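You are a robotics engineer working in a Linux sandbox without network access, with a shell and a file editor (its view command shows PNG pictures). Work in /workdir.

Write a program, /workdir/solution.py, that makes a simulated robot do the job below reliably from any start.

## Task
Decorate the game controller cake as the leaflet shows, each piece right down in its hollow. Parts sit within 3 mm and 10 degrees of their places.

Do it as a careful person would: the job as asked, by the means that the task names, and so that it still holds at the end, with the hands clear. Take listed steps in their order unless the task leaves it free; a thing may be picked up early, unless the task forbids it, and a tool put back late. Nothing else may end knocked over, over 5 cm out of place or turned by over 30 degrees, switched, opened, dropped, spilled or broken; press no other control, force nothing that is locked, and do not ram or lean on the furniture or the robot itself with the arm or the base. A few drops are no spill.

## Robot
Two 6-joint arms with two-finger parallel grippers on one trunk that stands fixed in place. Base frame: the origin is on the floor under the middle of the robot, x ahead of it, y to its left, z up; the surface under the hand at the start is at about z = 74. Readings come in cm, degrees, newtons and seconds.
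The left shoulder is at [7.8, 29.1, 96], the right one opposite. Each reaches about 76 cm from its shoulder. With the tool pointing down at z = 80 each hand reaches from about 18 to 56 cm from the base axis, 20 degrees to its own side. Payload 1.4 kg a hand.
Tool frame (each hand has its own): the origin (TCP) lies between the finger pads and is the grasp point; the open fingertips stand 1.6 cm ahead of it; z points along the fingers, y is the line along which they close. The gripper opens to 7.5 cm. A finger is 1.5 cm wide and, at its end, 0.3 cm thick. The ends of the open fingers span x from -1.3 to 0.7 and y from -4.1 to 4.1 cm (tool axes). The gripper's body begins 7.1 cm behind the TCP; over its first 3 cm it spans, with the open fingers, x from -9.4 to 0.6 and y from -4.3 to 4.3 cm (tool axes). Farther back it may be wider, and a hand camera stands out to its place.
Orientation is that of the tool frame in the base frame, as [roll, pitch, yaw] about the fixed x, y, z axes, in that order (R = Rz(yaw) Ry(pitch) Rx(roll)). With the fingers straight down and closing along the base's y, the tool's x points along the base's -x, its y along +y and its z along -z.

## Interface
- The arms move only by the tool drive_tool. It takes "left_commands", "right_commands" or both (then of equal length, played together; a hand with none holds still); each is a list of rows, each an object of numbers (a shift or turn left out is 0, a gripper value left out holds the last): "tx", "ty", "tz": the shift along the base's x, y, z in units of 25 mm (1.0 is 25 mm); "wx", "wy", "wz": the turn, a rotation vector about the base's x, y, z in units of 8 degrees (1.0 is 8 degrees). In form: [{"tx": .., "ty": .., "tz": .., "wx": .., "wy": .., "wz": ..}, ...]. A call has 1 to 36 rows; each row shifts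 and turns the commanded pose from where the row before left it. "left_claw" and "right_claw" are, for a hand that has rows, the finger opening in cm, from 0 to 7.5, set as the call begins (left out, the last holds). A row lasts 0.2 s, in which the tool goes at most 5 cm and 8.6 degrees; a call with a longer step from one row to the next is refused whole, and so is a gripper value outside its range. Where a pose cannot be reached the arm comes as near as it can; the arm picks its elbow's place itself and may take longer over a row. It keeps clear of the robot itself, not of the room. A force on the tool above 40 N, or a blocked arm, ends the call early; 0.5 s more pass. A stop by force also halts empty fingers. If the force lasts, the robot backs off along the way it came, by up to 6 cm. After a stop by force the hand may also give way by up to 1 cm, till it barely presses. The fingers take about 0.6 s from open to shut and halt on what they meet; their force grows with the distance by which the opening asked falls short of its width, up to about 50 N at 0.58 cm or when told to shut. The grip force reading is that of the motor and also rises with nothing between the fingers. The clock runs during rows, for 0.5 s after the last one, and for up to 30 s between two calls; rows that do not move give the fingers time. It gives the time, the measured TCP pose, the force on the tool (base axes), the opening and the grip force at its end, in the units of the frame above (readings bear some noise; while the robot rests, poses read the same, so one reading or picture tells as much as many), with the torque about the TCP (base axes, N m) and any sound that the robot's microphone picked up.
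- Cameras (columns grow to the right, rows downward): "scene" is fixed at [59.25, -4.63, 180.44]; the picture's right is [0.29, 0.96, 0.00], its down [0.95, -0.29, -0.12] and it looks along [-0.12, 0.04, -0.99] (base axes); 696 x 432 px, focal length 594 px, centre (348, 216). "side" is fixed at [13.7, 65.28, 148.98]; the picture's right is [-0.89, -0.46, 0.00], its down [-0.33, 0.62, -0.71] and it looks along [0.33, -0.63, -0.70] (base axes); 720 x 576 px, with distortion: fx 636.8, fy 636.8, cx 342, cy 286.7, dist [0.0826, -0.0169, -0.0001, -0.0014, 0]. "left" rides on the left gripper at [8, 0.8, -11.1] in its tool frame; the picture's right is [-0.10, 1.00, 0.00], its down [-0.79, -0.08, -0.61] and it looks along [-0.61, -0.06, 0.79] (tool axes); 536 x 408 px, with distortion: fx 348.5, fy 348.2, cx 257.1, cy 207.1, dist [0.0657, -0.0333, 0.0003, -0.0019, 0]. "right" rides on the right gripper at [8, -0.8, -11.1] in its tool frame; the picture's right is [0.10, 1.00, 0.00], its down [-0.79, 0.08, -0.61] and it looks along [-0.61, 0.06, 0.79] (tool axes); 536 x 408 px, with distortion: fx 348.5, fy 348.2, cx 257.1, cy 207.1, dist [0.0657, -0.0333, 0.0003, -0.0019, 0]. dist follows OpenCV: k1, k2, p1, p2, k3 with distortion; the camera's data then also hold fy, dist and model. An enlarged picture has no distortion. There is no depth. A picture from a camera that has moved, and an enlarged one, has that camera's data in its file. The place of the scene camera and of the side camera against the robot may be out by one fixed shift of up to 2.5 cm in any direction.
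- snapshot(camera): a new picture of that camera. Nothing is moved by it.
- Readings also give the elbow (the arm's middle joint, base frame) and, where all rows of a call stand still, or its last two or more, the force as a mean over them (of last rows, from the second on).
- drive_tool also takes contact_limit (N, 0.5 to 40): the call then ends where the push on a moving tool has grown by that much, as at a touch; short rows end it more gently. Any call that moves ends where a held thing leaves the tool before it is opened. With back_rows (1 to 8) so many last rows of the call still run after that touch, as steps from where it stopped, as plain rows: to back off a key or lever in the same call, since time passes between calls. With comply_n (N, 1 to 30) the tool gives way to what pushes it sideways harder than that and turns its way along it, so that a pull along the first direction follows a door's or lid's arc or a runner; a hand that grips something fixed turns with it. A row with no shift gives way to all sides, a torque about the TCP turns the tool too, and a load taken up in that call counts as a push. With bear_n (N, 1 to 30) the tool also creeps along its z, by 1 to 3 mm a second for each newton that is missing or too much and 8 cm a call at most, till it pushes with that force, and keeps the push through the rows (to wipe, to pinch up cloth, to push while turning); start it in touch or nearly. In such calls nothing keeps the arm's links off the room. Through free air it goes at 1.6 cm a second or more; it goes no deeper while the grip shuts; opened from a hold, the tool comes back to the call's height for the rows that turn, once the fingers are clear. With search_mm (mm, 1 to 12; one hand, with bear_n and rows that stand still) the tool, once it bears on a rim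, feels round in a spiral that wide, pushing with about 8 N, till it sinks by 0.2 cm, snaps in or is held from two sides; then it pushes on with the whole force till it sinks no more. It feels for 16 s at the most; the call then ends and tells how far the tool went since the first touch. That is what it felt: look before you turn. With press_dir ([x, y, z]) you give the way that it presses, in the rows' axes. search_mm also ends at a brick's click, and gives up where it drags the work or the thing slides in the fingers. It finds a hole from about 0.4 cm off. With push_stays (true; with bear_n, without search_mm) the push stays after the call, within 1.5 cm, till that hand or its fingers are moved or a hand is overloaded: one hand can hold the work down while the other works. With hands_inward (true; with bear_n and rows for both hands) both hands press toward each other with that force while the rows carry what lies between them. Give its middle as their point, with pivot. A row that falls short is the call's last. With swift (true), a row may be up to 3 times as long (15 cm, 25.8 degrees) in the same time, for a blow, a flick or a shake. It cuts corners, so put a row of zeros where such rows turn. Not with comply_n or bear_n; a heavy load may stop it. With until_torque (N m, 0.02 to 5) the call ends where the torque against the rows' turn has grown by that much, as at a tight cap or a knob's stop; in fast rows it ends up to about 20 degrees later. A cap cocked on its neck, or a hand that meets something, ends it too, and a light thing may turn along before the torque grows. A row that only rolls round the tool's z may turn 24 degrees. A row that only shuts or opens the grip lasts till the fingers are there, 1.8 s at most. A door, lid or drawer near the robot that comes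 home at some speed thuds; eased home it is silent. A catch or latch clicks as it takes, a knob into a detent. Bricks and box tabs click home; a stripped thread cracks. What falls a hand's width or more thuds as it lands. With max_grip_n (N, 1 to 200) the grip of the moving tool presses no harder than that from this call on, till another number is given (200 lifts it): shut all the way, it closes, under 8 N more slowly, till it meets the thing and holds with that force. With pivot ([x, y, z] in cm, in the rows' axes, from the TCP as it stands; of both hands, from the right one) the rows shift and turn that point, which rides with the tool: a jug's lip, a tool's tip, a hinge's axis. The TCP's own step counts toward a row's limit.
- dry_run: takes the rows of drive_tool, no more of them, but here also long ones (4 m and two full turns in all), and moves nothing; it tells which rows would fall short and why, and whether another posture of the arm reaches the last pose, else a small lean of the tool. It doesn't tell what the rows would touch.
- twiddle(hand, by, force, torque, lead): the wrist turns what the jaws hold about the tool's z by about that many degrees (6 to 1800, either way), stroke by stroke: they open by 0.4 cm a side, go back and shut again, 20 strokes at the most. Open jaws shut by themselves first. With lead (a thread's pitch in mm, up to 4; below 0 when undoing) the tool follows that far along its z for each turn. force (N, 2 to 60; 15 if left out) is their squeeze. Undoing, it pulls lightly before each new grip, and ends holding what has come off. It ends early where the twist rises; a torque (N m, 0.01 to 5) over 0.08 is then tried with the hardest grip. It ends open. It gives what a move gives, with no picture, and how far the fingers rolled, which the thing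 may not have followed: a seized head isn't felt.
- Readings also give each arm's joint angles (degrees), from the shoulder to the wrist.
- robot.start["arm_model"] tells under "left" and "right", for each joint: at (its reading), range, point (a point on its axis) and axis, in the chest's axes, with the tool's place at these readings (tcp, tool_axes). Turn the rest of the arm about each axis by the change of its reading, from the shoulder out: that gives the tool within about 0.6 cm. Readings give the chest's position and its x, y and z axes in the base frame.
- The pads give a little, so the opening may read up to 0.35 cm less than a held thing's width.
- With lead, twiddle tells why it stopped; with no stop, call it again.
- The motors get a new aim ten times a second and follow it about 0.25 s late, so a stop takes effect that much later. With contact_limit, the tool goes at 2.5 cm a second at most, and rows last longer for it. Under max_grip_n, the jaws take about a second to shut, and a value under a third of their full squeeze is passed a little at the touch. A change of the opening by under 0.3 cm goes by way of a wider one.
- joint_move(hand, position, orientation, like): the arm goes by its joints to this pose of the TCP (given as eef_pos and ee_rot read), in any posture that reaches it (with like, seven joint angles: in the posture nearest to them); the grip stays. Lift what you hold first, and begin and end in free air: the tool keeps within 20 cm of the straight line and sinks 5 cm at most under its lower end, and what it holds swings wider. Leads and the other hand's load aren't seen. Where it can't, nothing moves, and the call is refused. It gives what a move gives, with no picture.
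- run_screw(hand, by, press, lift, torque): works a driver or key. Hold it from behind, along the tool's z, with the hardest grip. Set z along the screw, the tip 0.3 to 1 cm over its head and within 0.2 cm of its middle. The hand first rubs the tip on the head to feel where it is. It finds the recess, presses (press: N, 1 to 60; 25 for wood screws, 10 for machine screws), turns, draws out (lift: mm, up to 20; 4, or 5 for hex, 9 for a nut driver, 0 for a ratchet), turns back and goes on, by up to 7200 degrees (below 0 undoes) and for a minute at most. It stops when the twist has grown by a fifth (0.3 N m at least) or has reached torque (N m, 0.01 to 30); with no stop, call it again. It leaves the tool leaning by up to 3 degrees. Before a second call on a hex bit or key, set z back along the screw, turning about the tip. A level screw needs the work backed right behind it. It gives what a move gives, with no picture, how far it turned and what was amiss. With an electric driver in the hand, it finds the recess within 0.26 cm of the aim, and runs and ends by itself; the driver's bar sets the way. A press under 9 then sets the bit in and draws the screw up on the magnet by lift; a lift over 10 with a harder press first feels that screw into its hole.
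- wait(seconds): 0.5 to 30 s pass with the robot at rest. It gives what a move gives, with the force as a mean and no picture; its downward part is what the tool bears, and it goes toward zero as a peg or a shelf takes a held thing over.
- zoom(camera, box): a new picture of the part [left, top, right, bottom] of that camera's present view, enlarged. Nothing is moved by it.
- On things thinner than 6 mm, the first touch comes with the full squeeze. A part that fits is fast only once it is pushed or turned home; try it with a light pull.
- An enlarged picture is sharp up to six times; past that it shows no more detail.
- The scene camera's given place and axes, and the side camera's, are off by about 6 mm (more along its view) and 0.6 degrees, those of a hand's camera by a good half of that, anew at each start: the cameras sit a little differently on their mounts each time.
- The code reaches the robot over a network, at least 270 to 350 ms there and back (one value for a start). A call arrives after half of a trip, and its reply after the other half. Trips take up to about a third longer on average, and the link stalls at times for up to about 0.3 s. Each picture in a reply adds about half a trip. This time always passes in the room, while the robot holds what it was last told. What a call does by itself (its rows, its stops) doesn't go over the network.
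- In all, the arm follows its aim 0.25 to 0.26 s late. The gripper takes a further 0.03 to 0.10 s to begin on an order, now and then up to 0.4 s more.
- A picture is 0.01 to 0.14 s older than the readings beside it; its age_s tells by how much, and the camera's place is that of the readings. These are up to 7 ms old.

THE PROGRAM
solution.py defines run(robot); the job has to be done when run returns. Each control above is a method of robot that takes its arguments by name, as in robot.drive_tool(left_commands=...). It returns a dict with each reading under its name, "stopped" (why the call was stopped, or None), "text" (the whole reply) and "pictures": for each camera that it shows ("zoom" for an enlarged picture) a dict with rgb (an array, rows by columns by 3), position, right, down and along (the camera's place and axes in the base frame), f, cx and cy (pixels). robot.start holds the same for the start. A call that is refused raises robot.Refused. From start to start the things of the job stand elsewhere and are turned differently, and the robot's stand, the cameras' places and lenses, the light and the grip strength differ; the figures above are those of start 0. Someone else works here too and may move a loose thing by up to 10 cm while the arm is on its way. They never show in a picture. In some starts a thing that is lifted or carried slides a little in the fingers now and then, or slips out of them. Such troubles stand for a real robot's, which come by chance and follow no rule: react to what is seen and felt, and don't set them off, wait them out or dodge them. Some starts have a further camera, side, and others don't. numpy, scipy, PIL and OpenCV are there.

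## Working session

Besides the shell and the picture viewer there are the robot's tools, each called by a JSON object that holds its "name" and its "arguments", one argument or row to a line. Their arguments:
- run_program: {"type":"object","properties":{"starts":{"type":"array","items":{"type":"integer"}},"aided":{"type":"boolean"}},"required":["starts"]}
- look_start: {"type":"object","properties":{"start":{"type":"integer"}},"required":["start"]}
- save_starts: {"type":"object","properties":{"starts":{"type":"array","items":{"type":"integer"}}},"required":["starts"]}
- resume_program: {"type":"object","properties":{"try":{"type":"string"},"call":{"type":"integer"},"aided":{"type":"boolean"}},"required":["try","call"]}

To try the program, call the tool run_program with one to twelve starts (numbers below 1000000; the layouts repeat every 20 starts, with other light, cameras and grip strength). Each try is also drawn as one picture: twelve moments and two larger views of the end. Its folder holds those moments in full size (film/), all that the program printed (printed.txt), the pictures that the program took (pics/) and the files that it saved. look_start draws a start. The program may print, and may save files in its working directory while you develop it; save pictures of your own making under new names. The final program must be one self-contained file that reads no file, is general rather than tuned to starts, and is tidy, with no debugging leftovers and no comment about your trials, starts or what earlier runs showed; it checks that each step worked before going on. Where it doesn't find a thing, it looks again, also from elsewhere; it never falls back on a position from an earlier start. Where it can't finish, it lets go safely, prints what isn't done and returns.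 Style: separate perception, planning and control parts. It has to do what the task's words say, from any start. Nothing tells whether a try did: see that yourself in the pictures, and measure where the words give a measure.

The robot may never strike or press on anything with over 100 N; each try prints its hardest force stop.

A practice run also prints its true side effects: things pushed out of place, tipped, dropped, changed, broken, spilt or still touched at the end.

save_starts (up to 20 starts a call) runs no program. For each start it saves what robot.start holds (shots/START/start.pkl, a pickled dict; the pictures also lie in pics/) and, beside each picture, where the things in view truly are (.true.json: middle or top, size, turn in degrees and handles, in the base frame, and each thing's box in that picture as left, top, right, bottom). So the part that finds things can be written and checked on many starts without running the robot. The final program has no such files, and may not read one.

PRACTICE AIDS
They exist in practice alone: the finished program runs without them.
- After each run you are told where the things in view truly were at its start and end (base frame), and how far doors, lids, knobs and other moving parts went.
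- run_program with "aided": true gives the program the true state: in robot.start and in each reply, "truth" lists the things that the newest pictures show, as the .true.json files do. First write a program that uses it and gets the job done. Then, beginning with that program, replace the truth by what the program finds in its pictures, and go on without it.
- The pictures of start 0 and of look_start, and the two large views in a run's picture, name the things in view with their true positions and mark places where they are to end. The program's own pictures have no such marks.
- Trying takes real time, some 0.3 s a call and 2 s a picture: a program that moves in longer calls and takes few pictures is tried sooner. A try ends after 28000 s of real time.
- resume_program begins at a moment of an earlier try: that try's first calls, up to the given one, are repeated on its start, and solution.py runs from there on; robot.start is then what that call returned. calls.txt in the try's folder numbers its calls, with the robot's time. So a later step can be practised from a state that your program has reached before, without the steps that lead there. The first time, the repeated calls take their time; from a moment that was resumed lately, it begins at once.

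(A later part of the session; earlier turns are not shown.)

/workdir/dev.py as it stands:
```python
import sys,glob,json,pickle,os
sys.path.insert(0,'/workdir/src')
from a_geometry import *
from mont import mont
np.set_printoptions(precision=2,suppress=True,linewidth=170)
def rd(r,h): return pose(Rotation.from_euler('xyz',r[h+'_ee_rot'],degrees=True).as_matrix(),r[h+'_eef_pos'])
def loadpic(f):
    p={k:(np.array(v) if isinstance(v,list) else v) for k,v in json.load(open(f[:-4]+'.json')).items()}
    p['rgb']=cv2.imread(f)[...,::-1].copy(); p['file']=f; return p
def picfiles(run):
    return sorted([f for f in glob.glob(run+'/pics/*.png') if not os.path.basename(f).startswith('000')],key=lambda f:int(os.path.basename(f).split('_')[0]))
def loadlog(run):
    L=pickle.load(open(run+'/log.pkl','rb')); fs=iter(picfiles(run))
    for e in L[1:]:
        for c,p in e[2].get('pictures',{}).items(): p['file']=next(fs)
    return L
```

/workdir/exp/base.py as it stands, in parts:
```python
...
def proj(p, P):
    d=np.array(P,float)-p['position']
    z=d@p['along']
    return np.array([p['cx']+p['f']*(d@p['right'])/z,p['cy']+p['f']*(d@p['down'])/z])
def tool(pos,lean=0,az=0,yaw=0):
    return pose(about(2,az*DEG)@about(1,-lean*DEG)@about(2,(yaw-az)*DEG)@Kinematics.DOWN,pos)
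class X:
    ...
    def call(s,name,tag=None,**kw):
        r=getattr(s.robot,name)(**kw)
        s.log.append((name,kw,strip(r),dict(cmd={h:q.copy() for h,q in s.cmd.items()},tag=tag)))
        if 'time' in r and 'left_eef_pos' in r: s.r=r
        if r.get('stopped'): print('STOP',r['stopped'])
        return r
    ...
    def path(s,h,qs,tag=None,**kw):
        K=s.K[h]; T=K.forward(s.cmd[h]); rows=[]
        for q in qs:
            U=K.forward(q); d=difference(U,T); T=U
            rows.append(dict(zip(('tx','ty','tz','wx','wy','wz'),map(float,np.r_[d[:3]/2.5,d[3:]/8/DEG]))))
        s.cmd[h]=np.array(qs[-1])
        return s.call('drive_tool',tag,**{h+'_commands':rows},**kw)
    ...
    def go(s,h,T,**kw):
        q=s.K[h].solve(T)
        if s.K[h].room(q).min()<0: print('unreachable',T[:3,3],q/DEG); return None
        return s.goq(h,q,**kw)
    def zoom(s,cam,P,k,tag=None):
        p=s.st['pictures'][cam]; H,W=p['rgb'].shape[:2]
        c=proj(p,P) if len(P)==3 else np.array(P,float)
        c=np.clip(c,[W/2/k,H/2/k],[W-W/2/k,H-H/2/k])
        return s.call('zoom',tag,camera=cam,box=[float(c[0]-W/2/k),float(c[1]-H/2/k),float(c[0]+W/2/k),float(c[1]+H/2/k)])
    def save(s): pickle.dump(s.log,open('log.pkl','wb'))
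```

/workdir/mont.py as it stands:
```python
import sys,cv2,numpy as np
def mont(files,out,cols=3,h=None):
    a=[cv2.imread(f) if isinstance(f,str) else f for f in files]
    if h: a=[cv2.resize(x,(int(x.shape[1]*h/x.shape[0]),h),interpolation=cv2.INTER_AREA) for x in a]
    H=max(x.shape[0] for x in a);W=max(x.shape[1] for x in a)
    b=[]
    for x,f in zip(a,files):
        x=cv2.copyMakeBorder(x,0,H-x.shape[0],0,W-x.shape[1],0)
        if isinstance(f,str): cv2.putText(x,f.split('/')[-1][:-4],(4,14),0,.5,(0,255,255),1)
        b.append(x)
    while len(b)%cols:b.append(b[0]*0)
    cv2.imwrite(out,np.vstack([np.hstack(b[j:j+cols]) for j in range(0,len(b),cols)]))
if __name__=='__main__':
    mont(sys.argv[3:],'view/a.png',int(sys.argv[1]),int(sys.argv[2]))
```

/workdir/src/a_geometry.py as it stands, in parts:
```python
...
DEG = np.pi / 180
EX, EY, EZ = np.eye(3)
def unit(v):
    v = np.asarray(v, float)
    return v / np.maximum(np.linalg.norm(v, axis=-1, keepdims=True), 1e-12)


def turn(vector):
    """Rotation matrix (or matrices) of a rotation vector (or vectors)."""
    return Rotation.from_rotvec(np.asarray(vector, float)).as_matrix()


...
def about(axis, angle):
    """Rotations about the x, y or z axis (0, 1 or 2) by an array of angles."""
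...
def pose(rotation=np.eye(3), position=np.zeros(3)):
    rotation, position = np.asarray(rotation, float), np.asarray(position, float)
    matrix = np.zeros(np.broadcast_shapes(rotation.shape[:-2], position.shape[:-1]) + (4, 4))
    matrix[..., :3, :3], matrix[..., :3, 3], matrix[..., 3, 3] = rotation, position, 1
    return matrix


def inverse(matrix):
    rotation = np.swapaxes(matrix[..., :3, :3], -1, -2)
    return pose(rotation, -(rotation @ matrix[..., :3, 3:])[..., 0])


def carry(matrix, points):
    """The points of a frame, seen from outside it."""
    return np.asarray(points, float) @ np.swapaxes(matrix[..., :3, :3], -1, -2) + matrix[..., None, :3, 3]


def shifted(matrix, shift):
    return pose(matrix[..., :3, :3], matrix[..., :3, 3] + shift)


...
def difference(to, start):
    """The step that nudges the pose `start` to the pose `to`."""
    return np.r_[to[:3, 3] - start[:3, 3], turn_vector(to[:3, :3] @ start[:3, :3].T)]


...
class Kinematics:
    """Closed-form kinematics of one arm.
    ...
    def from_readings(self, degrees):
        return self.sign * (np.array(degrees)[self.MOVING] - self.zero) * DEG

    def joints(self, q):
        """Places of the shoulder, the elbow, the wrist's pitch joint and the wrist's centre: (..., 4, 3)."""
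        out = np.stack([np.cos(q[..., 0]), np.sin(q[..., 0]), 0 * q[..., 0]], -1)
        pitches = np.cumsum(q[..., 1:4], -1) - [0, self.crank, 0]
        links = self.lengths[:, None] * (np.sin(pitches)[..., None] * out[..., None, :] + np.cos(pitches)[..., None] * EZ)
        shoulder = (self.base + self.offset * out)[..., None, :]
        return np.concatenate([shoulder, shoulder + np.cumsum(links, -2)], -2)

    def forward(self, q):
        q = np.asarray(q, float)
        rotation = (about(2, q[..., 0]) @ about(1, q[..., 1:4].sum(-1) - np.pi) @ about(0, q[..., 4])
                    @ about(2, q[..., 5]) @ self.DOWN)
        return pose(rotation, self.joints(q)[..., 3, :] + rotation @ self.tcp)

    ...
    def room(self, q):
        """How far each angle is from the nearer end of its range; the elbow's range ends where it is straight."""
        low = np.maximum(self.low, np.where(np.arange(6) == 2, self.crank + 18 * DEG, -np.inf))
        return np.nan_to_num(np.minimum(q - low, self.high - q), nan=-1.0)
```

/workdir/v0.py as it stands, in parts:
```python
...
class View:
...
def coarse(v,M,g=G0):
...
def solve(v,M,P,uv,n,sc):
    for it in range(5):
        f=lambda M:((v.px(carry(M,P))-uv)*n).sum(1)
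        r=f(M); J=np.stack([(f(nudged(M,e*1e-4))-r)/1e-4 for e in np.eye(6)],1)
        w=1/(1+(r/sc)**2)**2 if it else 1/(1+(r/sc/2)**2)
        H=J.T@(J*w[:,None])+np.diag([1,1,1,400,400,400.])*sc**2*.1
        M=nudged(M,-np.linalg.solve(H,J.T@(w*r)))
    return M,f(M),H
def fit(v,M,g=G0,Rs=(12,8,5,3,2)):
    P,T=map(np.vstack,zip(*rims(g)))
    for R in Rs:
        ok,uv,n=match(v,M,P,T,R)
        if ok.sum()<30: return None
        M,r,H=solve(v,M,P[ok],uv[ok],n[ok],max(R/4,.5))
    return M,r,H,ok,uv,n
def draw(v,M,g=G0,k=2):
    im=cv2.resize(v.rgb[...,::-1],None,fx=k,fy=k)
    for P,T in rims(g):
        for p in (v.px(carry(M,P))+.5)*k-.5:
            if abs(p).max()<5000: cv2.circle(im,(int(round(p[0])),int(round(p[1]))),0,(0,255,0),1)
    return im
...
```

```bash
cd /workdir; sed -i 's/^G0=.*/G0=np.array([8.8,2.58,.93,2.0,1.2,1.38,.68,8.8,2.5,1.08,4.0,-4.8,.78])/' v0.py; cat > t1.py <<'EOF'
from v0 import *
run='runs/005_start0'; C=pose(about(2,-88*DEG),[52.2,2,80])
L=loadlog(run); out=[]; ims=[]
for n,kw,r,e in L[1:]:
    if n=='drive_tool': last=r
    if n!='snapshot': continue
    h=kw['camera']; v=View(loadpic(r['pictures'][h]['file']))
    M=coarse(v,inverse(v.pose)@C); o=fit(v,M)
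    if o is None: print('fail'); continue
    true=C@inverse(o[0]); T=rd(last,h); Tt=true@inverse(v.pose)@T
    cov=np.linalg.inv(o[2])*.3**2
    print(h[0],e['tag'][0],o[3].sum(),'%.2f'%np.median(abs(o[1])),difference(Tt,T)/[1,1,1,DEG,DEG,DEG],np.sqrt(np.diag(cov))[3:].max().round(4)/DEG//.01*.01)
    out.append((h,e['tag'],T,v.pose,o[0],o[2],np.median(abs(o[1])),e['cmd'][h],last,o[3].sum())); ims.append(draw(v,o[0])[:500])
pickle.dump(out,open('view/fits0.pkl','wb'))
mont([ims[i] for i in (1,5,42,44)],'view/a.png',2)
EOF
python3 t1.py
```

```text
l v 343 0.12 [-0.1  -0.61  0.9   0.65 -5.17 -1.87] 0.03
l v 448 0.18 [-0.33 -0.43  0.16  0.51 -4.56 -3.22] 0.04
l v 539 0.18 [-0.13 -0.48  0.72  0.7  -4.53 -2.21] 0.02
l v 257 0.11 [-0.19 -0.18  0.51  1.39 -5.63 -2.02] 0.1
l v 431 0.19 [-0.19 -1.01  0.79  0.33 -3.61 -2.5 ] 0.04
l v 391 0.19 [-0.27 -1.18  0.81 -0.01 -4.03 -2.45] 0.04
l v 380 0.19 [-0.14 -0.68  0.71  0.86 -5.77 -2.26] 0.04
l v 420 0.16 [-0.05 -0.81  0.98  0.58 -4.32 -2.33] 0.03
l v 456 0.17 [-0.09 -0.77  0.37  0.25 -4.85 -3.18] 0.04
l v 289 0.17 [-0.33 -1.17  1.07  0.08 -4.38 -2.28] 0.04
l v 366 0.16 [-0.23 -0.3   0.64  1.56 -5.13 -2.39] 0.03
l v 529 0.18 [-0.04 -0.66  0.47  0.06 -4.31 -2.67] 0.03
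l v 238 0.09 [-0.14 -0.65  0.81  1.3  -4.78 -2.44] 0.09
l v 414 0.16 [-0.21 -0.29  0.26  1.26 -5.39 -2.8 ] 0.05
l v 414 0.17 [-0.11 -1.    0.92  0.25 -4.92 -2.29] 0.03
l v 368 0.16 [-0.2  -0.44  0.51  1.14 -4.83 -2.85] 0.04
l v 444 0.17 [ 0.02 -0.82  0.77  0.37 -5.03 -2.27] 0.02
l v 413 0.22 [-0.37 -1.37  0.8  -0.24 -4.03 -2.58] 0.04
l v 149 0.31 [-0.22 -0.29  0.99 -9.01 -4.06 -5.87] 0.08
l v 255 0.16 [-0.52 -1.36  1.11  0.01 -3.85 -2.45] 0.04
l v 469 0.20 [-0.33 -1.15  1.08  0.62 -4.62 -2.28] 0.02
l v 394 0.14 [-0.23 -0.45  0.93  0.73 -4.16 -2.33] 0.02
l v 429 0.15 [-0.28 -0.79  0.57  0.47 -4.91 -2.7 ] 0.04
l v 384 0.17 [-0.17 -0.89  0.93  0.49 -4.28 -2.39] 0.03
l v 482 0.19 [-0.39 -1.51  0.33 -0.75 -3.95 -3.28] 0.04
l v 352 0.18 [-0.27 -0.87  0.48 -0.11 -5.61 -2.52] 0.04
l s 460 0.16 [-0.15 -1.11  0.58 -0.04 -4.41 -2.97] 0.02
l s 456 0.15 [-0.11 -1.13  0.53 -0.15 -4.44 -3.13] 0.02
l s 425 0.15 [-0.11 -1.09  0.5  -0.1  -4.36 -3.11] 0.02
l s 364 0.17 [-0.08 -1.1   0.47 -0.2  -4.29 -3.17] 0.03
l s 364 0.15 [ 0.01 -0.85  0.43 -0.03 -4.3  -2.8 ] 0.03
l s 383 0.15 [-0.   -0.74  0.38  0.12 -4.31 -2.62] 0.03
l s 446 0.17 [ 0.03 -0.76  0.46  0.08 -4.4  -2.64] 0.02
l s 465 0.17 [-0.01 -0.79  0.5   0.15 -4.41 -2.59] 0.02
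l s 436 0.16 [-0.   -0.82  0.53  0.21 -4.56 -2.41] 0.03
l s 397 0.16 [-0.06 -0.8   0.63  0.19 -4.63 -2.46] 0.04
l s 352 0.15 [-0.08 -0.82  0.66  0.25 -4.65 -2.28] 0.04
l s 265 0.16 [-0.14 -0.84  0.74  0.27 -4.88 -2.19] 0.09
l s 260 0.14 [-0.28 -1.06  0.78  0.1  -4.89 -2.49] 0.09
l s 290 0.16 [-0.28 -1.19  0.81  0.09 -4.7  -2.7 ] 0.07
l s 352 0.17 [-0.26 -1.15  0.81 -0.04 -4.7  -2.77] 0.04
l s 371 0.18 [-0.18 -1.17  0.82 -0.11 -4.69 -2.96] 0.04
r v 500 0.07 [-0.25  0.47  0.49  2.69 -2.3   1.05] 0.02
r v 373 0.09 [-0.65  0.37  0.46  2.64 -1.86  1.62] 0.03
r v 306 0.07 [ 0.01  0.28  0.51  1.78 -1.72  1.94] 0.05
r v 414 0.07 [-0.08  0.56  0.08  2.51 -1.36  1.61] 0.02
r v 410 0.08 [ 0.06  0.28  0.65  2.07 -2.61  1.59] 0.04
r v 515 0.07 [ 0.14  0.36  0.3   2.42 -1.67  1.45] 0.03
r v 356 0.09 [-0.57  0.7   0.4   2.24 -1.99  1.9 ] 0.02
r v 374 0.07 [ 0.02  0.38  0.25  1.81 -1.11  1.83] 0.03
r v 313 0.07 [-0.11  0.36  0.63  2.2  -2.37  1.53] 0.04
r v 325 0.08 [-0.02  0.12  0.53  2.23 -2.59  1.38] 0.04
r v 529 0.07 [-0.04  0.66  0.3   2.59 -2.08  1.46] 0.02
r v 298 0.06 [-0.13  0.31  0.53  2.36 -2.07  1.35] 0.04
r v 486 0.06 [-0.48  0.67 -0.7   2.83 -0.3   1.27] 0.04
r v 510 0.07 [-0.08  0.3   0.53  1.56 -1.82  1.94] 0.02
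r v 299 0.06 [-0.05  0.41  0.56  1.92 -1.72  1.99] 0.06
r v 304 0.06 [ 0.05  0.6   0.07  2.25 -1.16  1.78] 0.06
r v 472 0.07 [-0.28  0.68  0.37  2.22 -1.85  1.8 ] 0.02
r v 298 0.06 [-0.34  0.49  0.48  2.19 -1.77  1.76] 0.04
r v 36 0.38 [  1.9   -0.34  -5.03   5.6  -25.8    7.56] 0.92
r v 476 0.08 [-0.71  0.58  0.16  2.42 -1.41  1.94] 0.02
r v 378 0.06 [-0.02  0.46  0.26  2.03 -1.38  1.96] 0.03
r v 489 0.08 [-0.72  0.82 -0.12  2.89 -1.16  1.72] 0.02
r v 334 0.06 [-0.19  0.63 -0.14  2.51 -0.93  1.75] 0.03
r v 362 0.07 [-0.48  0.71  0.14  2.51 -1.72  1.68] 0.02
r v 269 0.06 [-0.47  0.88 -0.23  2.1  -0.66  2.3 ] 0.05
r v 487 0.07 [-0.24  0.81 -0.01  2.16 -1.08  2.18] 0.02
r s 447 0.07 [ 0.03  0.54  0.09  2.47 -1.45  1.32] 0.03
r s 418 0.07 [ 0.04  0.54  0.01  2.56 -1.4   1.18] 0.02
r s 416 0.07 [ 0.05  0.57 -0.01  2.69 -1.38  1.11] 0.02
r s 367 0.08 [ 0.04  0.58 -0.06  2.77 -1.35  1.  ] 0.02
r s 367 0.07 [-0.15  0.72 -0.11  2.79 -1.2   1.34] 0.02
r s 380 0.07 [-0.29  0.8  -0.1   2.77 -1.11  1.71] 0.02
r s 409 0.06 [-0.33  0.79 -0.15  2.65 -1.08  1.76] 0.02
r s 404 0.07 [-0.33  0.77 -0.1   2.55 -1.12  1.82] 0.02
r s 437 0.07 [-0.29  0.78 -0.07  2.45 -1.12  1.88] 0.02
r s 412 0.07 [-0.29  0.78 -0.03  2.33 -1.18  2.02] 0.03
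r s 366 0.07 [-0.27  0.76 -0.04  2.07 -1.09  2.11] 0.04
r s 272 0.07 [-0.29  0.73  0.08  2.02 -1.22  2.16] 0.07
r s 271 0.06 [-0.1   0.52  0.16  2.1  -1.34  1.72] 0.08
r s 277 0.06 [ 0.06  0.45  0.2   2.15 -1.46  1.51] 0.08
r s 366 0.06 [ 0.03  0.47  0.19  2.28 -1.49  1.45] 0.04
r s 406 0.07 [ 0.02  0.46  0.11  2.42 -1.48  1.36] 0.04
```

```bash
cd /workdir; cat > t2.py <<'EOF'
from v0 import *
from scipy.optimize import least_squares
F=pickle.load(open('view/fits0.pkl','rb')); C=pose(about(2,-88*DEG),[52.2,2,80])
L=loadlog('runs/005_start0'); s=L[0][2]
def grav(K,q):
    def U(q):
        J=K.joints(q);T=K.forward(q); g=carry(T,[[-4.4,0,-11]])[0]
        return (1.4*(J[0]+J[1])[2]/2+1.0*(J[1]+J[2])[2]/2+.45*J[2][2]+.4*J[3][2]+.9*g[2])*.098
    return np.array([-(U(q+e*1e-4)-U(q))/1e-4 for e in np.eye(6)])
for h in ('left','right'):
    K=Kinematics(s['arm_model'][h],np.array(s['chest position']))
    D=[f for f in F if f[0]==h and f[6]<.25 and f[9]>280]
    q=np.array([K.solve(f[2]) for f in D]); cam=[inverse(f[2])@f[3] for f in D]; cam=cam[0]
    true=np.array([C@inverse(f[4])@inverse(cam) for f in D]); tau=np.array([grav(K,x) for x in q])
    dirn=np.array([np.clip((f[7]-x)/DEG/[.25,1,.7,.7,.5,.6],-1,1) for f,x in zip(D,q)])
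    def model(x,use):
        dq=x[:6]*DEG+use[0]*x[18:24]*DEG*tau+use[1]*x[24:30]*DEG*dirn+use[2]*(x[30:36]*np.sin(q)+x[36:42]*np.cos(q))*DEG+use[3]*x[42:48]*DEG*np.tanh(tau/.1)
        return pose(turn(x[9:12]*DEG),x[6:9]+[6,0,96]-turn(x[9:12]*DEG)@[6,0,96])@K.forward(q+dq)@pose(turn(x[15:18]*DEG),x[12:15])
    for use in ((0,0,0,0),(1,0,0,0),(1,1,0,0),(1,1,1,0),(1,1,1,1)):
        def res(x,raw=False):
            d=np.array([difference(a,b) for a,b in zip(true,model(x,use))])/[1,1,1,DEG,DEG,DEG]
            if raw: return d
            return np.r_[(d/[.03,.03,.03,.1,.1,.1]).ravel(),x/np.r_[[2]*6,[.1,.1,.1,.1,.1,.5],[.5]*3,[3]*3,[1]*6,[1]*6,[1]*12,[1]*6]]
        r=least_squares(res,np.zeros(48),loss='soft_l1'); d=res(r.x,True)
        print(h,use,np.round(d.std(0),3).tolist())
        if use in((1,1,0,0),(1,1,1,1)): print(r.x.reshape(-1,6))
    print(tau.mean(0),tau.std(0))
EOF
python3 t2.py
```

```text
left (0, 0, 0, 0) [0.09, 0.11, 0.046, 0.109, 0.128, 0.168]
left (1, 0, 0, 0) [0.089, 0.108, 0.046, 0.111, 0.127, 0.166]
left (1, 1, 0, 0) [0.045, 0.05, 0.044, 0.108, 0.114, 0.125]
[[-3.98 -0.12 -0.9  -2.72  1.08 -1.04]
 [-0.04 -0.45 -0.27  0.08 -0.25  4.09]
 [-0.26  0.14 -0.    0.    0.14  2.11]
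 [ 0.    0.03 -0.05  0.16  0.28 -0.  ]
 [-0.16 -0.01  0.    0.08  0.03  0.13]
 [ 0.    0.    0.    0.    0.    0.  ]
 [ 0.    0.    0.    0.    0.    0.  ]
 [ 0.    0.    0.    0.    0.    0.  ]]
left (1, 1, 1, 0) [0.04, 0.05, 0.042, 0.103, 0.118, 0.114]
left (1, 1, 1, 1) [0.04, 0.05, 0.042, 0.103, 0.118, 0.114]
[[-4.18 -0.18  0.15 -2.7   0.75 -0.98]
 [-0.04 -0.41 -0.07  0.13 -0.17  4.15]
 [-0.27  0.12 -0.02  0.01  0.15  1.97]
 [ 0.    0.06 -0.07  0.4   0.05  0.  ]
 [-0.16 -0.02  0.01  0.08  0.03  0.1 ]
 [-0.2  -0.36 -0.69 -0.27 -0.07  0.14]
 [ 0.03  0.27 -0.18 -0.63  0.34 -0.24]
 [ 0.   -0.04  0.04  0.01  0.04  0.  ]]
[ 0.   12.84  5.98  0.48 -0.01 -0.  ] [0.   0.62 0.15 0.15 0.06 0.  ]
right (0, 0, 0, 0) [0.095, 0.145, 0.096, 0.169, 0.162, 0.247]
right (1, 0, 0, 0) [0.095, 0.142, 0.09, 0.168, 0.156, 0.249]
right (1, 1, 0, 0) [0.057, 0.065, 0.082, 0.143, 0.139, 0.131]
[[ 1.43  0.25 -0.72 -2.23  2.45  0.06]
 [-0.05 -0.41 -0.1  -0.03 -0.84 -2.09]
 [-0.37  0.38  0.19  0.05 -0.3  -1.03]
 [-0.    0.04  0.11  0.27  0.69 -0.01]
 [-0.18  0.    0.07  0.09  0.02  0.15]
 [ 0.    0.    0.    0.    0.    0.  ]
 [ 0.    0.    0.    0.    0.    0.  ]
 [ 0.    0.    0.    0.    0.    0.  ]]
right (1, 1, 1, 0) [0.057, 0.059, 0.082, 0.137, 0.14, 0.111]
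right (1, 1, 1, 1) [0.057, 0.059, 0.082, 0.138, 0.14, 0.11]
[[ 1.08  1.06 -0.93 -1.39  2.96  0.05]
 [-0.05 -0.42 -0.04 -0.06 -0.64 -2.11]
 [-0.37  0.4   0.08  0.05 -0.31 -1.02]
 [ 0.   -0.05  0.17  0.27  0.   -0.01]
 [-0.17  0.01  0.06  0.09  0.03  0.11]
 [-0.2   0.2  -0.03 -0.51 -0.6   0.14]
 [ 0.58 -0.15  0.18 -0.43 -0.59  0.07]
 [-0.    0.24 -0.22 -0.41 -0.05 -0.06]]
[ 0.   13.41  6.07  0.55 -0.    0.  ] [0.   0.72 0.13 0.14 0.09 0.  ]
```

```bash
cd /workdir; cat > exp/e3.py <<'EOF'

def run(robot):
    x=X(robot); h='left'; K=x.K[h]
    x.go('right',tool([25,-45,97],yaw=-30))
    T=tool([56,30,88],25,0,0)
    x.go(h,T)
    for i in range(4): x.go(h,T,hold=1,tag='still')
    for name,d,n in (('down',-EZ,30),('up',EZ,45),('in',-EX,30),('out',EX,35),('left',EY,12),('right',-EY,16)):
        for i in range(n):
            T=shifted(T,d*.1); x.go(h,T,tag=name)
    x.save()
EOF
cat src/a_geometry.py exp/base.py exp/e3.py > solution.py
```

```text
(no output)
```

{"name": "run_program", "arguments": {
  "starts": [0]
}}

```text
start 0: the program ran to its end; ended at 189 s after 174 calls; force stops 0; side effects: none; picture: runs/006_start0/film.png
truly, at the start (base frame, cm): controller cake middle [52.2, 2.0, 77.0], turned -88.0 degrees; pink sugar button middle [48.4, -15.7, 75.0], turned -161.0 degrees; green sugar button middle [63.9, -20.9, 75.0], turned -156.0 degrees; yellow sugar button middle [58.1, -36.9, 75.0], turned 138.0 degrees; orange sugar button middle [37.9, -26.6, 75.0], turned 19.0 degrees; sugar cross middle [44.3, 38.8, 75.9], turned -108.0 degrees; sugar bar middle [38.4, 26.1, 74.9], turned 84.0 degrees; chocolate thumb stick middle [50.8, 26.9, 77.4], turned -21.0 degrees; sugar bar middle [36.5, 30.6, 74.9], turned -129.0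 degrees; chocolate thumb stick middle [36.3, 15.3, 76.4], turned 73.0 degrees; red sugar button middle [46.5, -30.5, 75.9], turned 90.0 degrees; stick board middle [52.5, 30.7, 75.4], turned -90.0 degrees; button board middle [51.5, -26.5, 74.5], turned -90.0 degrees
truly, at the end (base frame, cm): controller cake middle [52.2, 2.0, 77.0], turned -88.0 degrees; pink sugar button middle [48.4, -15.7, 75.0], turned -161.0 degrees; green sugar button middle [63.9, -20.9, 75.0], turned -156.0 degrees; yellow sugar button middle [58.1, -36.9, 75.0], turned 138.0 degrees; orange sugar button middle [37.9, -26.6, 75.0], turned 19.0 degrees; sugar cross middle [44.3, 38.8, 75.9], turned -108.0 degrees; sugar bar middle [38.4, 26.1, 74.9], turned 84.0 degrees; chocolate thumb stick middle [50.8, 26.9, 77.4], turned -21.0 degrees; sugar bar middle [36.5, 30.6, 74.9], turned -129.0 degrees; chocolate thumb stick middle [36.3, 15.3, 76.4], turned 73.0 degrees; stick board middle [52.5, 30.7, 75.4], turned -90.0 degrees; cake leaflet middle [78.5, 8.2, 87.3], turned -81.0 degrees; red sugar button middle [46.5, -30.5, 75.9], turned 90.0 degrees; button board middle [51.5, -26.5, 74.5], turned -90.0 degrees
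```

```bash
cd /workdir; python3 -c "import matplotlib" ; cat > plot.py <<'EOF'
import numpy as np,cv2
def plot(panels,out='view/a.png',W=1400,H=200):
    ims=[]
    cols=[(0,0,255),(0,160,0),(255,0,0),(0,140,200),(200,0,200),(160,160,0)]
    for name,Y in panels:
        Y=np.array(Y,float).reshape(len(Y),-1); im=np.full((H,W,3),255,np.uint8); lo,hi=np.nanmin(Y),np.nanmax(Y); hi+=1e-9
        f=lambda y:H-8-(y-lo)/(hi-lo)*(H-16)
        st=10**np.floor(np.log10((hi-lo)/2)); st*= 5 if (hi-lo)/st>15 else 2 if (hi-lo)/st>8 else 1
        for g in np.arange(np.ceil(lo/st)*st,hi,st):
            cv2.line(im,(0,int(f(g))),(W,int(f(g))),(220,220,220)); cv2.putText(im,'%g'%round(g,4),(0,int(f(g))+4),0,.4,(0,0,0))
        xs=np.linspace(40,W-5,len(Y))
        for j in range(Y.shape[1]):
            P=np.int32(np.c_[xs,f(Y[:,j])]); cv2.polylines(im,[P],False,cols[j%6],1,cv2.LINE_AA)
            for p in P: cv2.circle(im,tuple(map(int,p)),2,cols[j%6],-1)
        cv2.putText(im,name,(50,14),0,.5,(0,0,0)); im[-1]=0; ims.append(im)
    cv2.imwrite(out,np.vstack(ims))
EOF
python3 - <<'EOF'
from dev import *
from plot import plot
L=loadlog(sorted(glob.glob('runs/*'))[-1]); s=L[0][2]; h='left'
K=Kinematics(s['arm_model'][h],np.array(s['chest position']))
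E=[e for e in L[1:] if e[3]['tag']]
q=np.array([K.from_readings(e[2][h+'_joint angles']) for e in E]); c=np.array([e[3]['cmd'][h] for e in E])
d=np.array([difference(rd(e[2],h),K.forward(e[3]['cmd'][h])) for e in E]); p=np.array([e[2][h+'_eef_pos'] for e in E])
plot([('pos',p-p[0]),('err xyz',d[:,:3]),('q123',(q-q[0])[:,1:4]/DEG),('q-c 123',(q-c)[:,1:4]/DEG),('F',[e[2][h+'_wrist_force'] for e in E])])
print(q[0]/DEG)
EOF
```

```text
[-0.  39.4 74.1 42.4  0.2  0.6]Traceback (most recent call last):
  File "<string>", line 1, in <module>
    import matplotlib
ModuleNotFoundError: No module named 'matplotlib'
```

View /workdir/view/a.png

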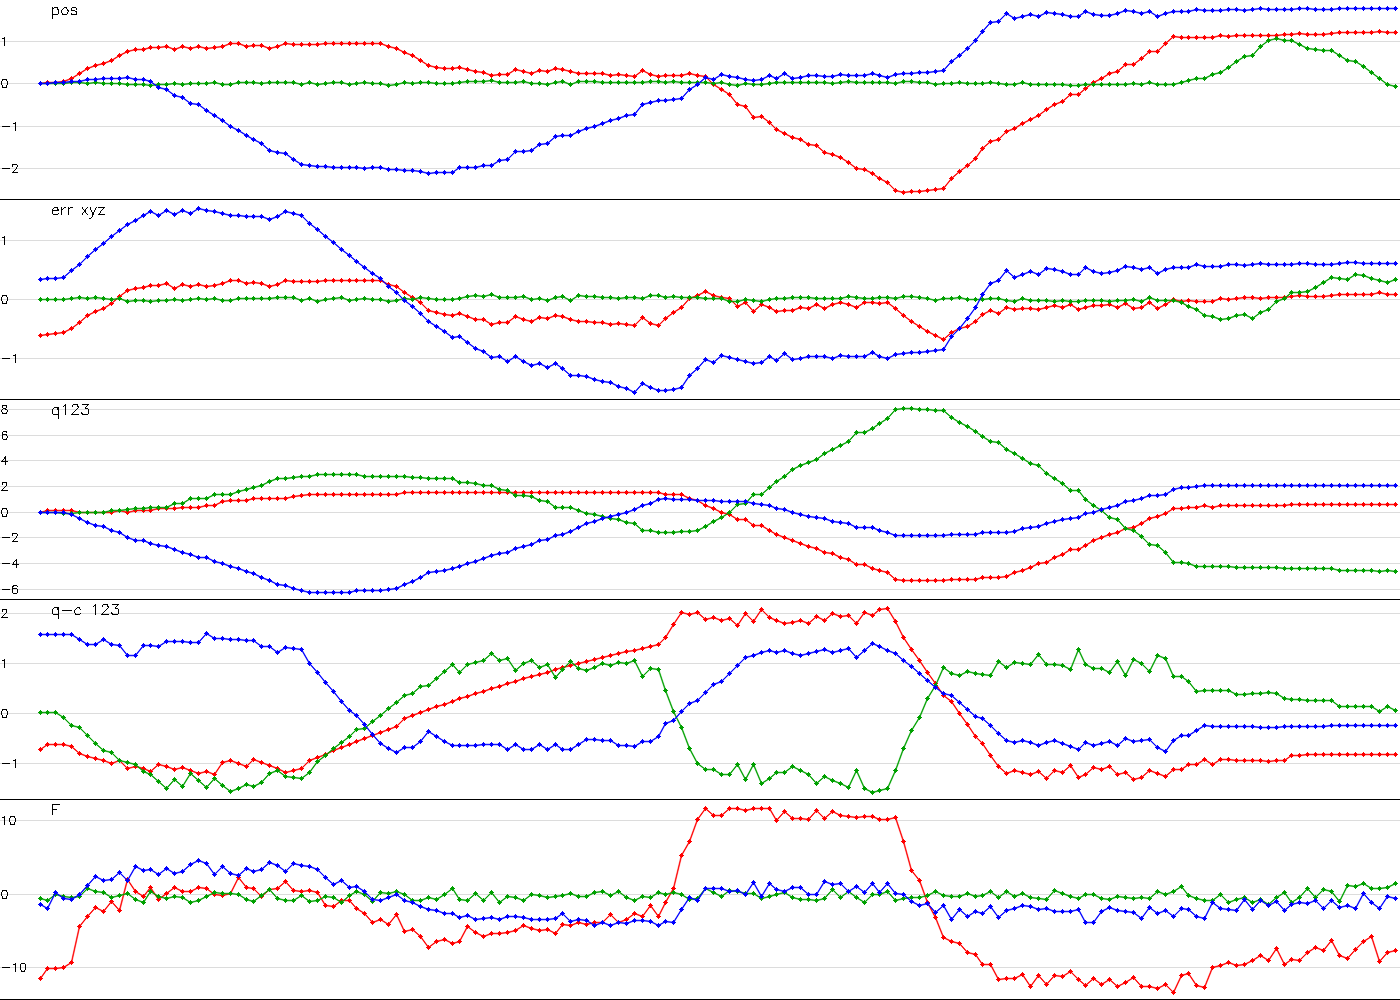

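```bash
cd /workdir; cat > exp/e4.py <<'EOF'

def run(robot):
    x=X(robot); rng=np.random.default_rng(1)
    x.go('right',tool([25,-45,97],yaw=-30)); x.go('left',tool([25,45,97],yaw=30))
    things=x.st['truth']
    first=abs([t for t in things if 'cake' in t['name']][0]['centre'][0]-40.4)<.2
    if first:
        h='left'; sp=x.st['pictures']['scene']
        x.go(h,tool([45,25,100],40,0,0))
        P=np.array([55,22,110.])
        ray=unit(P-sp['position'])
        for name in ('y','x'):
            z=unit(EX-ray*(ray@EX))
            if name=='y': y=ray; R=np.c_[np.cross(y,z),y,z]
            else: R=np.c_[ray,np.cross(z,ray),z]
            for w in (7.5,0):
                x.go(h,pose(R,P),hold=4,left_claw=w)
                T=rd(x.r,h)
                x.zoom('scene',carry(T,[[-1,0,-2]])[0],6,'finger'+name); x.zoom('scene',carry(T,[[-1,0,-9]])[0],2.4,'hand'+name)
        x.go(h,tool([45,25,100],40,0,0))
        for h,sg in (('left',1),('right',-1)):
            x.go(h,tool([36,sg*20,90],0,0,0))
            for w in (0,1.2,2,3.2,5,7.5):
                x.path(h,[x.cmd[h]]*4,**{h+'_claw':w}); x.call('snapshot','open',camera=h); x.zoom(h,[257,175],2.2 if w>3.5 else 4,'open')
            x.go(h,tool([25,sg*45,97],yaw=sg*30))
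    for t in things:
        if not any(k in t['name'] for k in ('sugar','stick')) or 'board' in t['name']: continue
        if not first and t['tilt']==0 and 'cross' not in t['name']: continue
        P=np.array(t['centre']); h,sg=('left',1) if P[1]>0 else ('right',-1); K=x.K[h]
        az=np.degrees(np.arctan2(P[1]-sg*30,P[0]-6))
        for dy in (-50,0,50):
            for lean in (0,10,20,30,40):
                T=tool(P+[0,0,0],lean,az,az+dy); T=shifted(T,-carry(pose(T[:3,:3]),[[-1.5,0,5.5]])[0]+[0,0,1.])
                if K.room(K.solve(T)).min()>8*DEG: break
            else: continue
            if dy==-50: x.go(h,shifted(T,[-2,0,9]))
            x.go(h,T,hold=1)
            r=x.call('snapshot',t['name'],camera=h)
            x.zoom(h,proj(r['pictures'][h],P),2.5,t['name'])
        x.go(h,shifted(T,[-3,0,10]))
    x.save()
EOF
cat src/a_geometry.py exp/base.py exp/e4.py > solution.py
```

```text
(no output)
```

{"name": "run_program", "arguments": {
  "starts": [9,19],
  "aided": true
}}

```text
start 9: the program ran to its end; ended at 224 s after 162 calls; force stops 0; side effects: none; picture: runs/007_start9/film.png
truly, at the start (base frame, cm): controller cake middle [40.4, 13.5, 77.0], turned 172.0 degrees; pink sugar button middle [46.0, -5.7, 75.0], turned 5.0 degrees; green sugar button middle [52.2, -20.1, 75.9], turned -171.0 degrees; yellow sugar button middle [63.1, -23.5, 75.0], turned 86.0 degrees; orange sugar button middle [53.3, -23.8, 75.9], turned -111.0 degrees; sugar cross middle [63.7, 46.7, 74.9], turned -35.0 degrees; sugar bar middle [47.9, 47.7, 75.9], turned -47.0 degrees; chocolate thumb stick middle [56.7, 51.4, 76.4], turned -128.0 degrees; sugar bar middle [46.0, 29.9, 75.4], turned -56.0 degrees; chocolate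 thumb stick middle [34.7, 35.1, 76.4], turned -145.0 degrees; red sugar button middle [46.5, -20.5, 75.9], turned 90.0 degrees; stick board middle [51.5, 39.5, 75.4], turned -90.0 degrees; button board middle [51.5, -16.5, 74.5], turned -90.0 degrees
truly, at the end (base frame, cm): controller cake middle [40.4, 13.5, 77.0], turned 172.0 degrees; pink sugar button middle [46.0, -5.7, 75.0], turned 5.0 degrees; green sugar button middle [52.2, -20.1, 75.9], turned -171.0 degrees; yellow sugar button middle [63.1, -23.5, 75.0], turned 86.0 degrees; orange sugar button middle [53.3, -23.8, 75.9], turned -111.0 degrees; sugar cross middle [63.7, 46.7, 74.9], turned -35.0 degrees; sugar bar middle [47.9, 47.7, 75.9], turned -47.0 degrees; chocolate thumb stick middle [56.7, 51.4, 76.4], turned -128.0 degrees; sugar bar middle [46.0, 29.9, 75.4], turned -56.0 degrees; chocolate thumb stick middle [34.7, 35.1, 76.4], turned -145.0 degrees; stick board middle [51.5, 39.5, 75.4], turned -90.0 degrees; red sugar button middle [46.5, -20.5, 75.9], turned 90.0 degrees; button board middle [51.5, -16.5, 74.5], turned -90.0 degrees
STOP stopped in row 4 (right hand): the arm was blocked; the commanded pose is now the measured one
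unreachable [ 55.  22. 110.] [ -2.01  27.34 131.2  -99.81  -7.16  74.77]
unreachable [ 55.  22. 110.] [ -2.01  27.34 131.2  -99.81  -7.16  74.77]
unreachable [ 55.  22. 110.] [-11.29  20.08 134.77 -95.86   0.79 -20.03]
unreachable [ 55.  22. 110.] [-11.29  20.08 134.77 -95.86   0.79 -20.03]

start 19: the program ran to its end; ended at 64 s after 46 calls; force stops 0; side effects: none; picture: runs/007_start19/film.png
truly, at the start (base frame, cm): controller cake middle [51.5, 11.5, 77.0], turned -90.0 degrees; pink sugar button middle [40.0, -10.7, 75.0], turned 13.0 degrees; green sugar button middle [56.1, -28.7, 74.9], turned 105.0 degrees; yellow sugar button middle [51.9, -15.7, 75.9], turned -161.0 degrees; orange sugar button middle [44.0, -7.4, 75.0], turned -175.0 degrees; sugar cross middle [51.9, 42.3, 75.9], turned 175.0 degrees; sugar bar middle [64.8, 41.4, 74.9], turned 11.0 degrees; chocolate thumb stick middle [35.8, 21.8, 76.4], turned 18.0 degrees; sugar bar middle [41.1, 38.3, 75.4], turned 167.0 degrees; chocolate thumb stick middle [43.3, 51.6, 76.4], turned -125.0 degrees; red sugar button middle [47.5, -21.8, 75.9], turned 94.0 degrees; stick board middle [51.9, 39.1, 75.4], turned -92.0 degrees; button board middle [52.2, -17.4, 74.5], turned -86.0 degrees
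truly, at the end (base frame, cm): controller cake middle [51.5, 11.5, 77.0], turned -90.0 degrees; pink sugar button middle [40.0, -10.7, 75.0], turned 13.0 degrees; green sugar button middle [56.1, -28.7, 74.9], turned 105.0 degrees; yellow sugar button middle [51.9, -15.7, 75.9], turned -161.0 degrees; orange sugar button middle [44.0, -7.4, 75.0], turned -175.0 degrees; sugar cross middle [51.9, 42.3, 75.9], turned 175.0 degrees; sugar bar middle [64.8, 41.4, 74.9], turned 11.0 degrees; chocolate thumb stick middle [35.8, 21.8, 76.4], turned 18.0 degrees; sugar bar middle [41.1, 38.3, 75.4], turned 167.0 degrees; chocolate thumb stick middle [43.3, 51.6, 76.4], turned -125.0 degrees; stick board middle [51.9, 39.1, 75.4], turned -92.0 degrees; red sugar button middle [47.5, -21.8, 75.9], turned 94.0 degrees; button board middle [52.2, -17.4, 74.5], turned -86.0 degrees
STOP stopped in row 4 (right hand): the arm was blocked; the commanded pose is now the measured one
```

```bash
cd /workdir; python3 - <<'EOF'
from dev import *
L=loadlog('runs/007_start9')
print(L[1][2]['right_eef_pos'],L[1][2]['right_ee_rot'],L[1][2]['right_wrist_force'],L[0][2]['right_eef_pos'])
fs=[(e[3]['tag'],e[2]['pictures']['zoom']['file']) for e in L[1:] if e[0]=='zoom']
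L2=loadlog('runs/007_start19')
f2=[(e[3]['tag'],e[2]['pictures']['zoom']['file']) for e in L2[1:] if e[0]=='zoom']
print([t for t,f in fs[20:]],[t for t,f in f2])
g=lambda f:np.uint8(np.clip(cv2.imread(f)*1.5,0,255))
mont([g(f) for t,f in fs[20:]][:24],'view/a.png',6,250)
mont([g(f) for t,f in f2]+[cv2.imread('runs/007_start9/film/'+sorted(os.listdir('runs/007_start9/film'))[1])],'view/b.png',4,330)
EOF
```

```text
[27.66, -42.66, 99.14] [179.7, -2.1, 170.1] [0.5, 0.4, -0.3] [29.1, -41.39, 100.82]
['pink sugar button', 'pink sugar button', 'pink sugar button', 'green sugar button', 'green sugar button', 'green sugar button', 'yellow sugar button', 'yellow sugar button', 'yellow sugar button', 'orange sugar button', 'orange sugar button', 'orange sugar button', 'sugar cross', 'sugar cross', 'sugar cross', 'sugar bar', 'sugar bar', 'sugar bar', 'chocolate thumb stick', 'chocolate thumb stick', 'chocolate thumb stick', 'sugar bar', 'sugar bar', 'sugar bar', 'chocolate thumb stick', 'chocolate thumb stick', 'chocolate thumb stick', 'red sugar button', 'red sugar button', 'red sugar button'] ['green sugar button', 'green sugar button', 'green sugar button', 'orange sugar button', 'orange sugar button', 'orange sugar button', 'sugar cross', 'sugar cross', 'sugar cross', 'sugar bar', 'sugar bar', 'sugar bar']
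```

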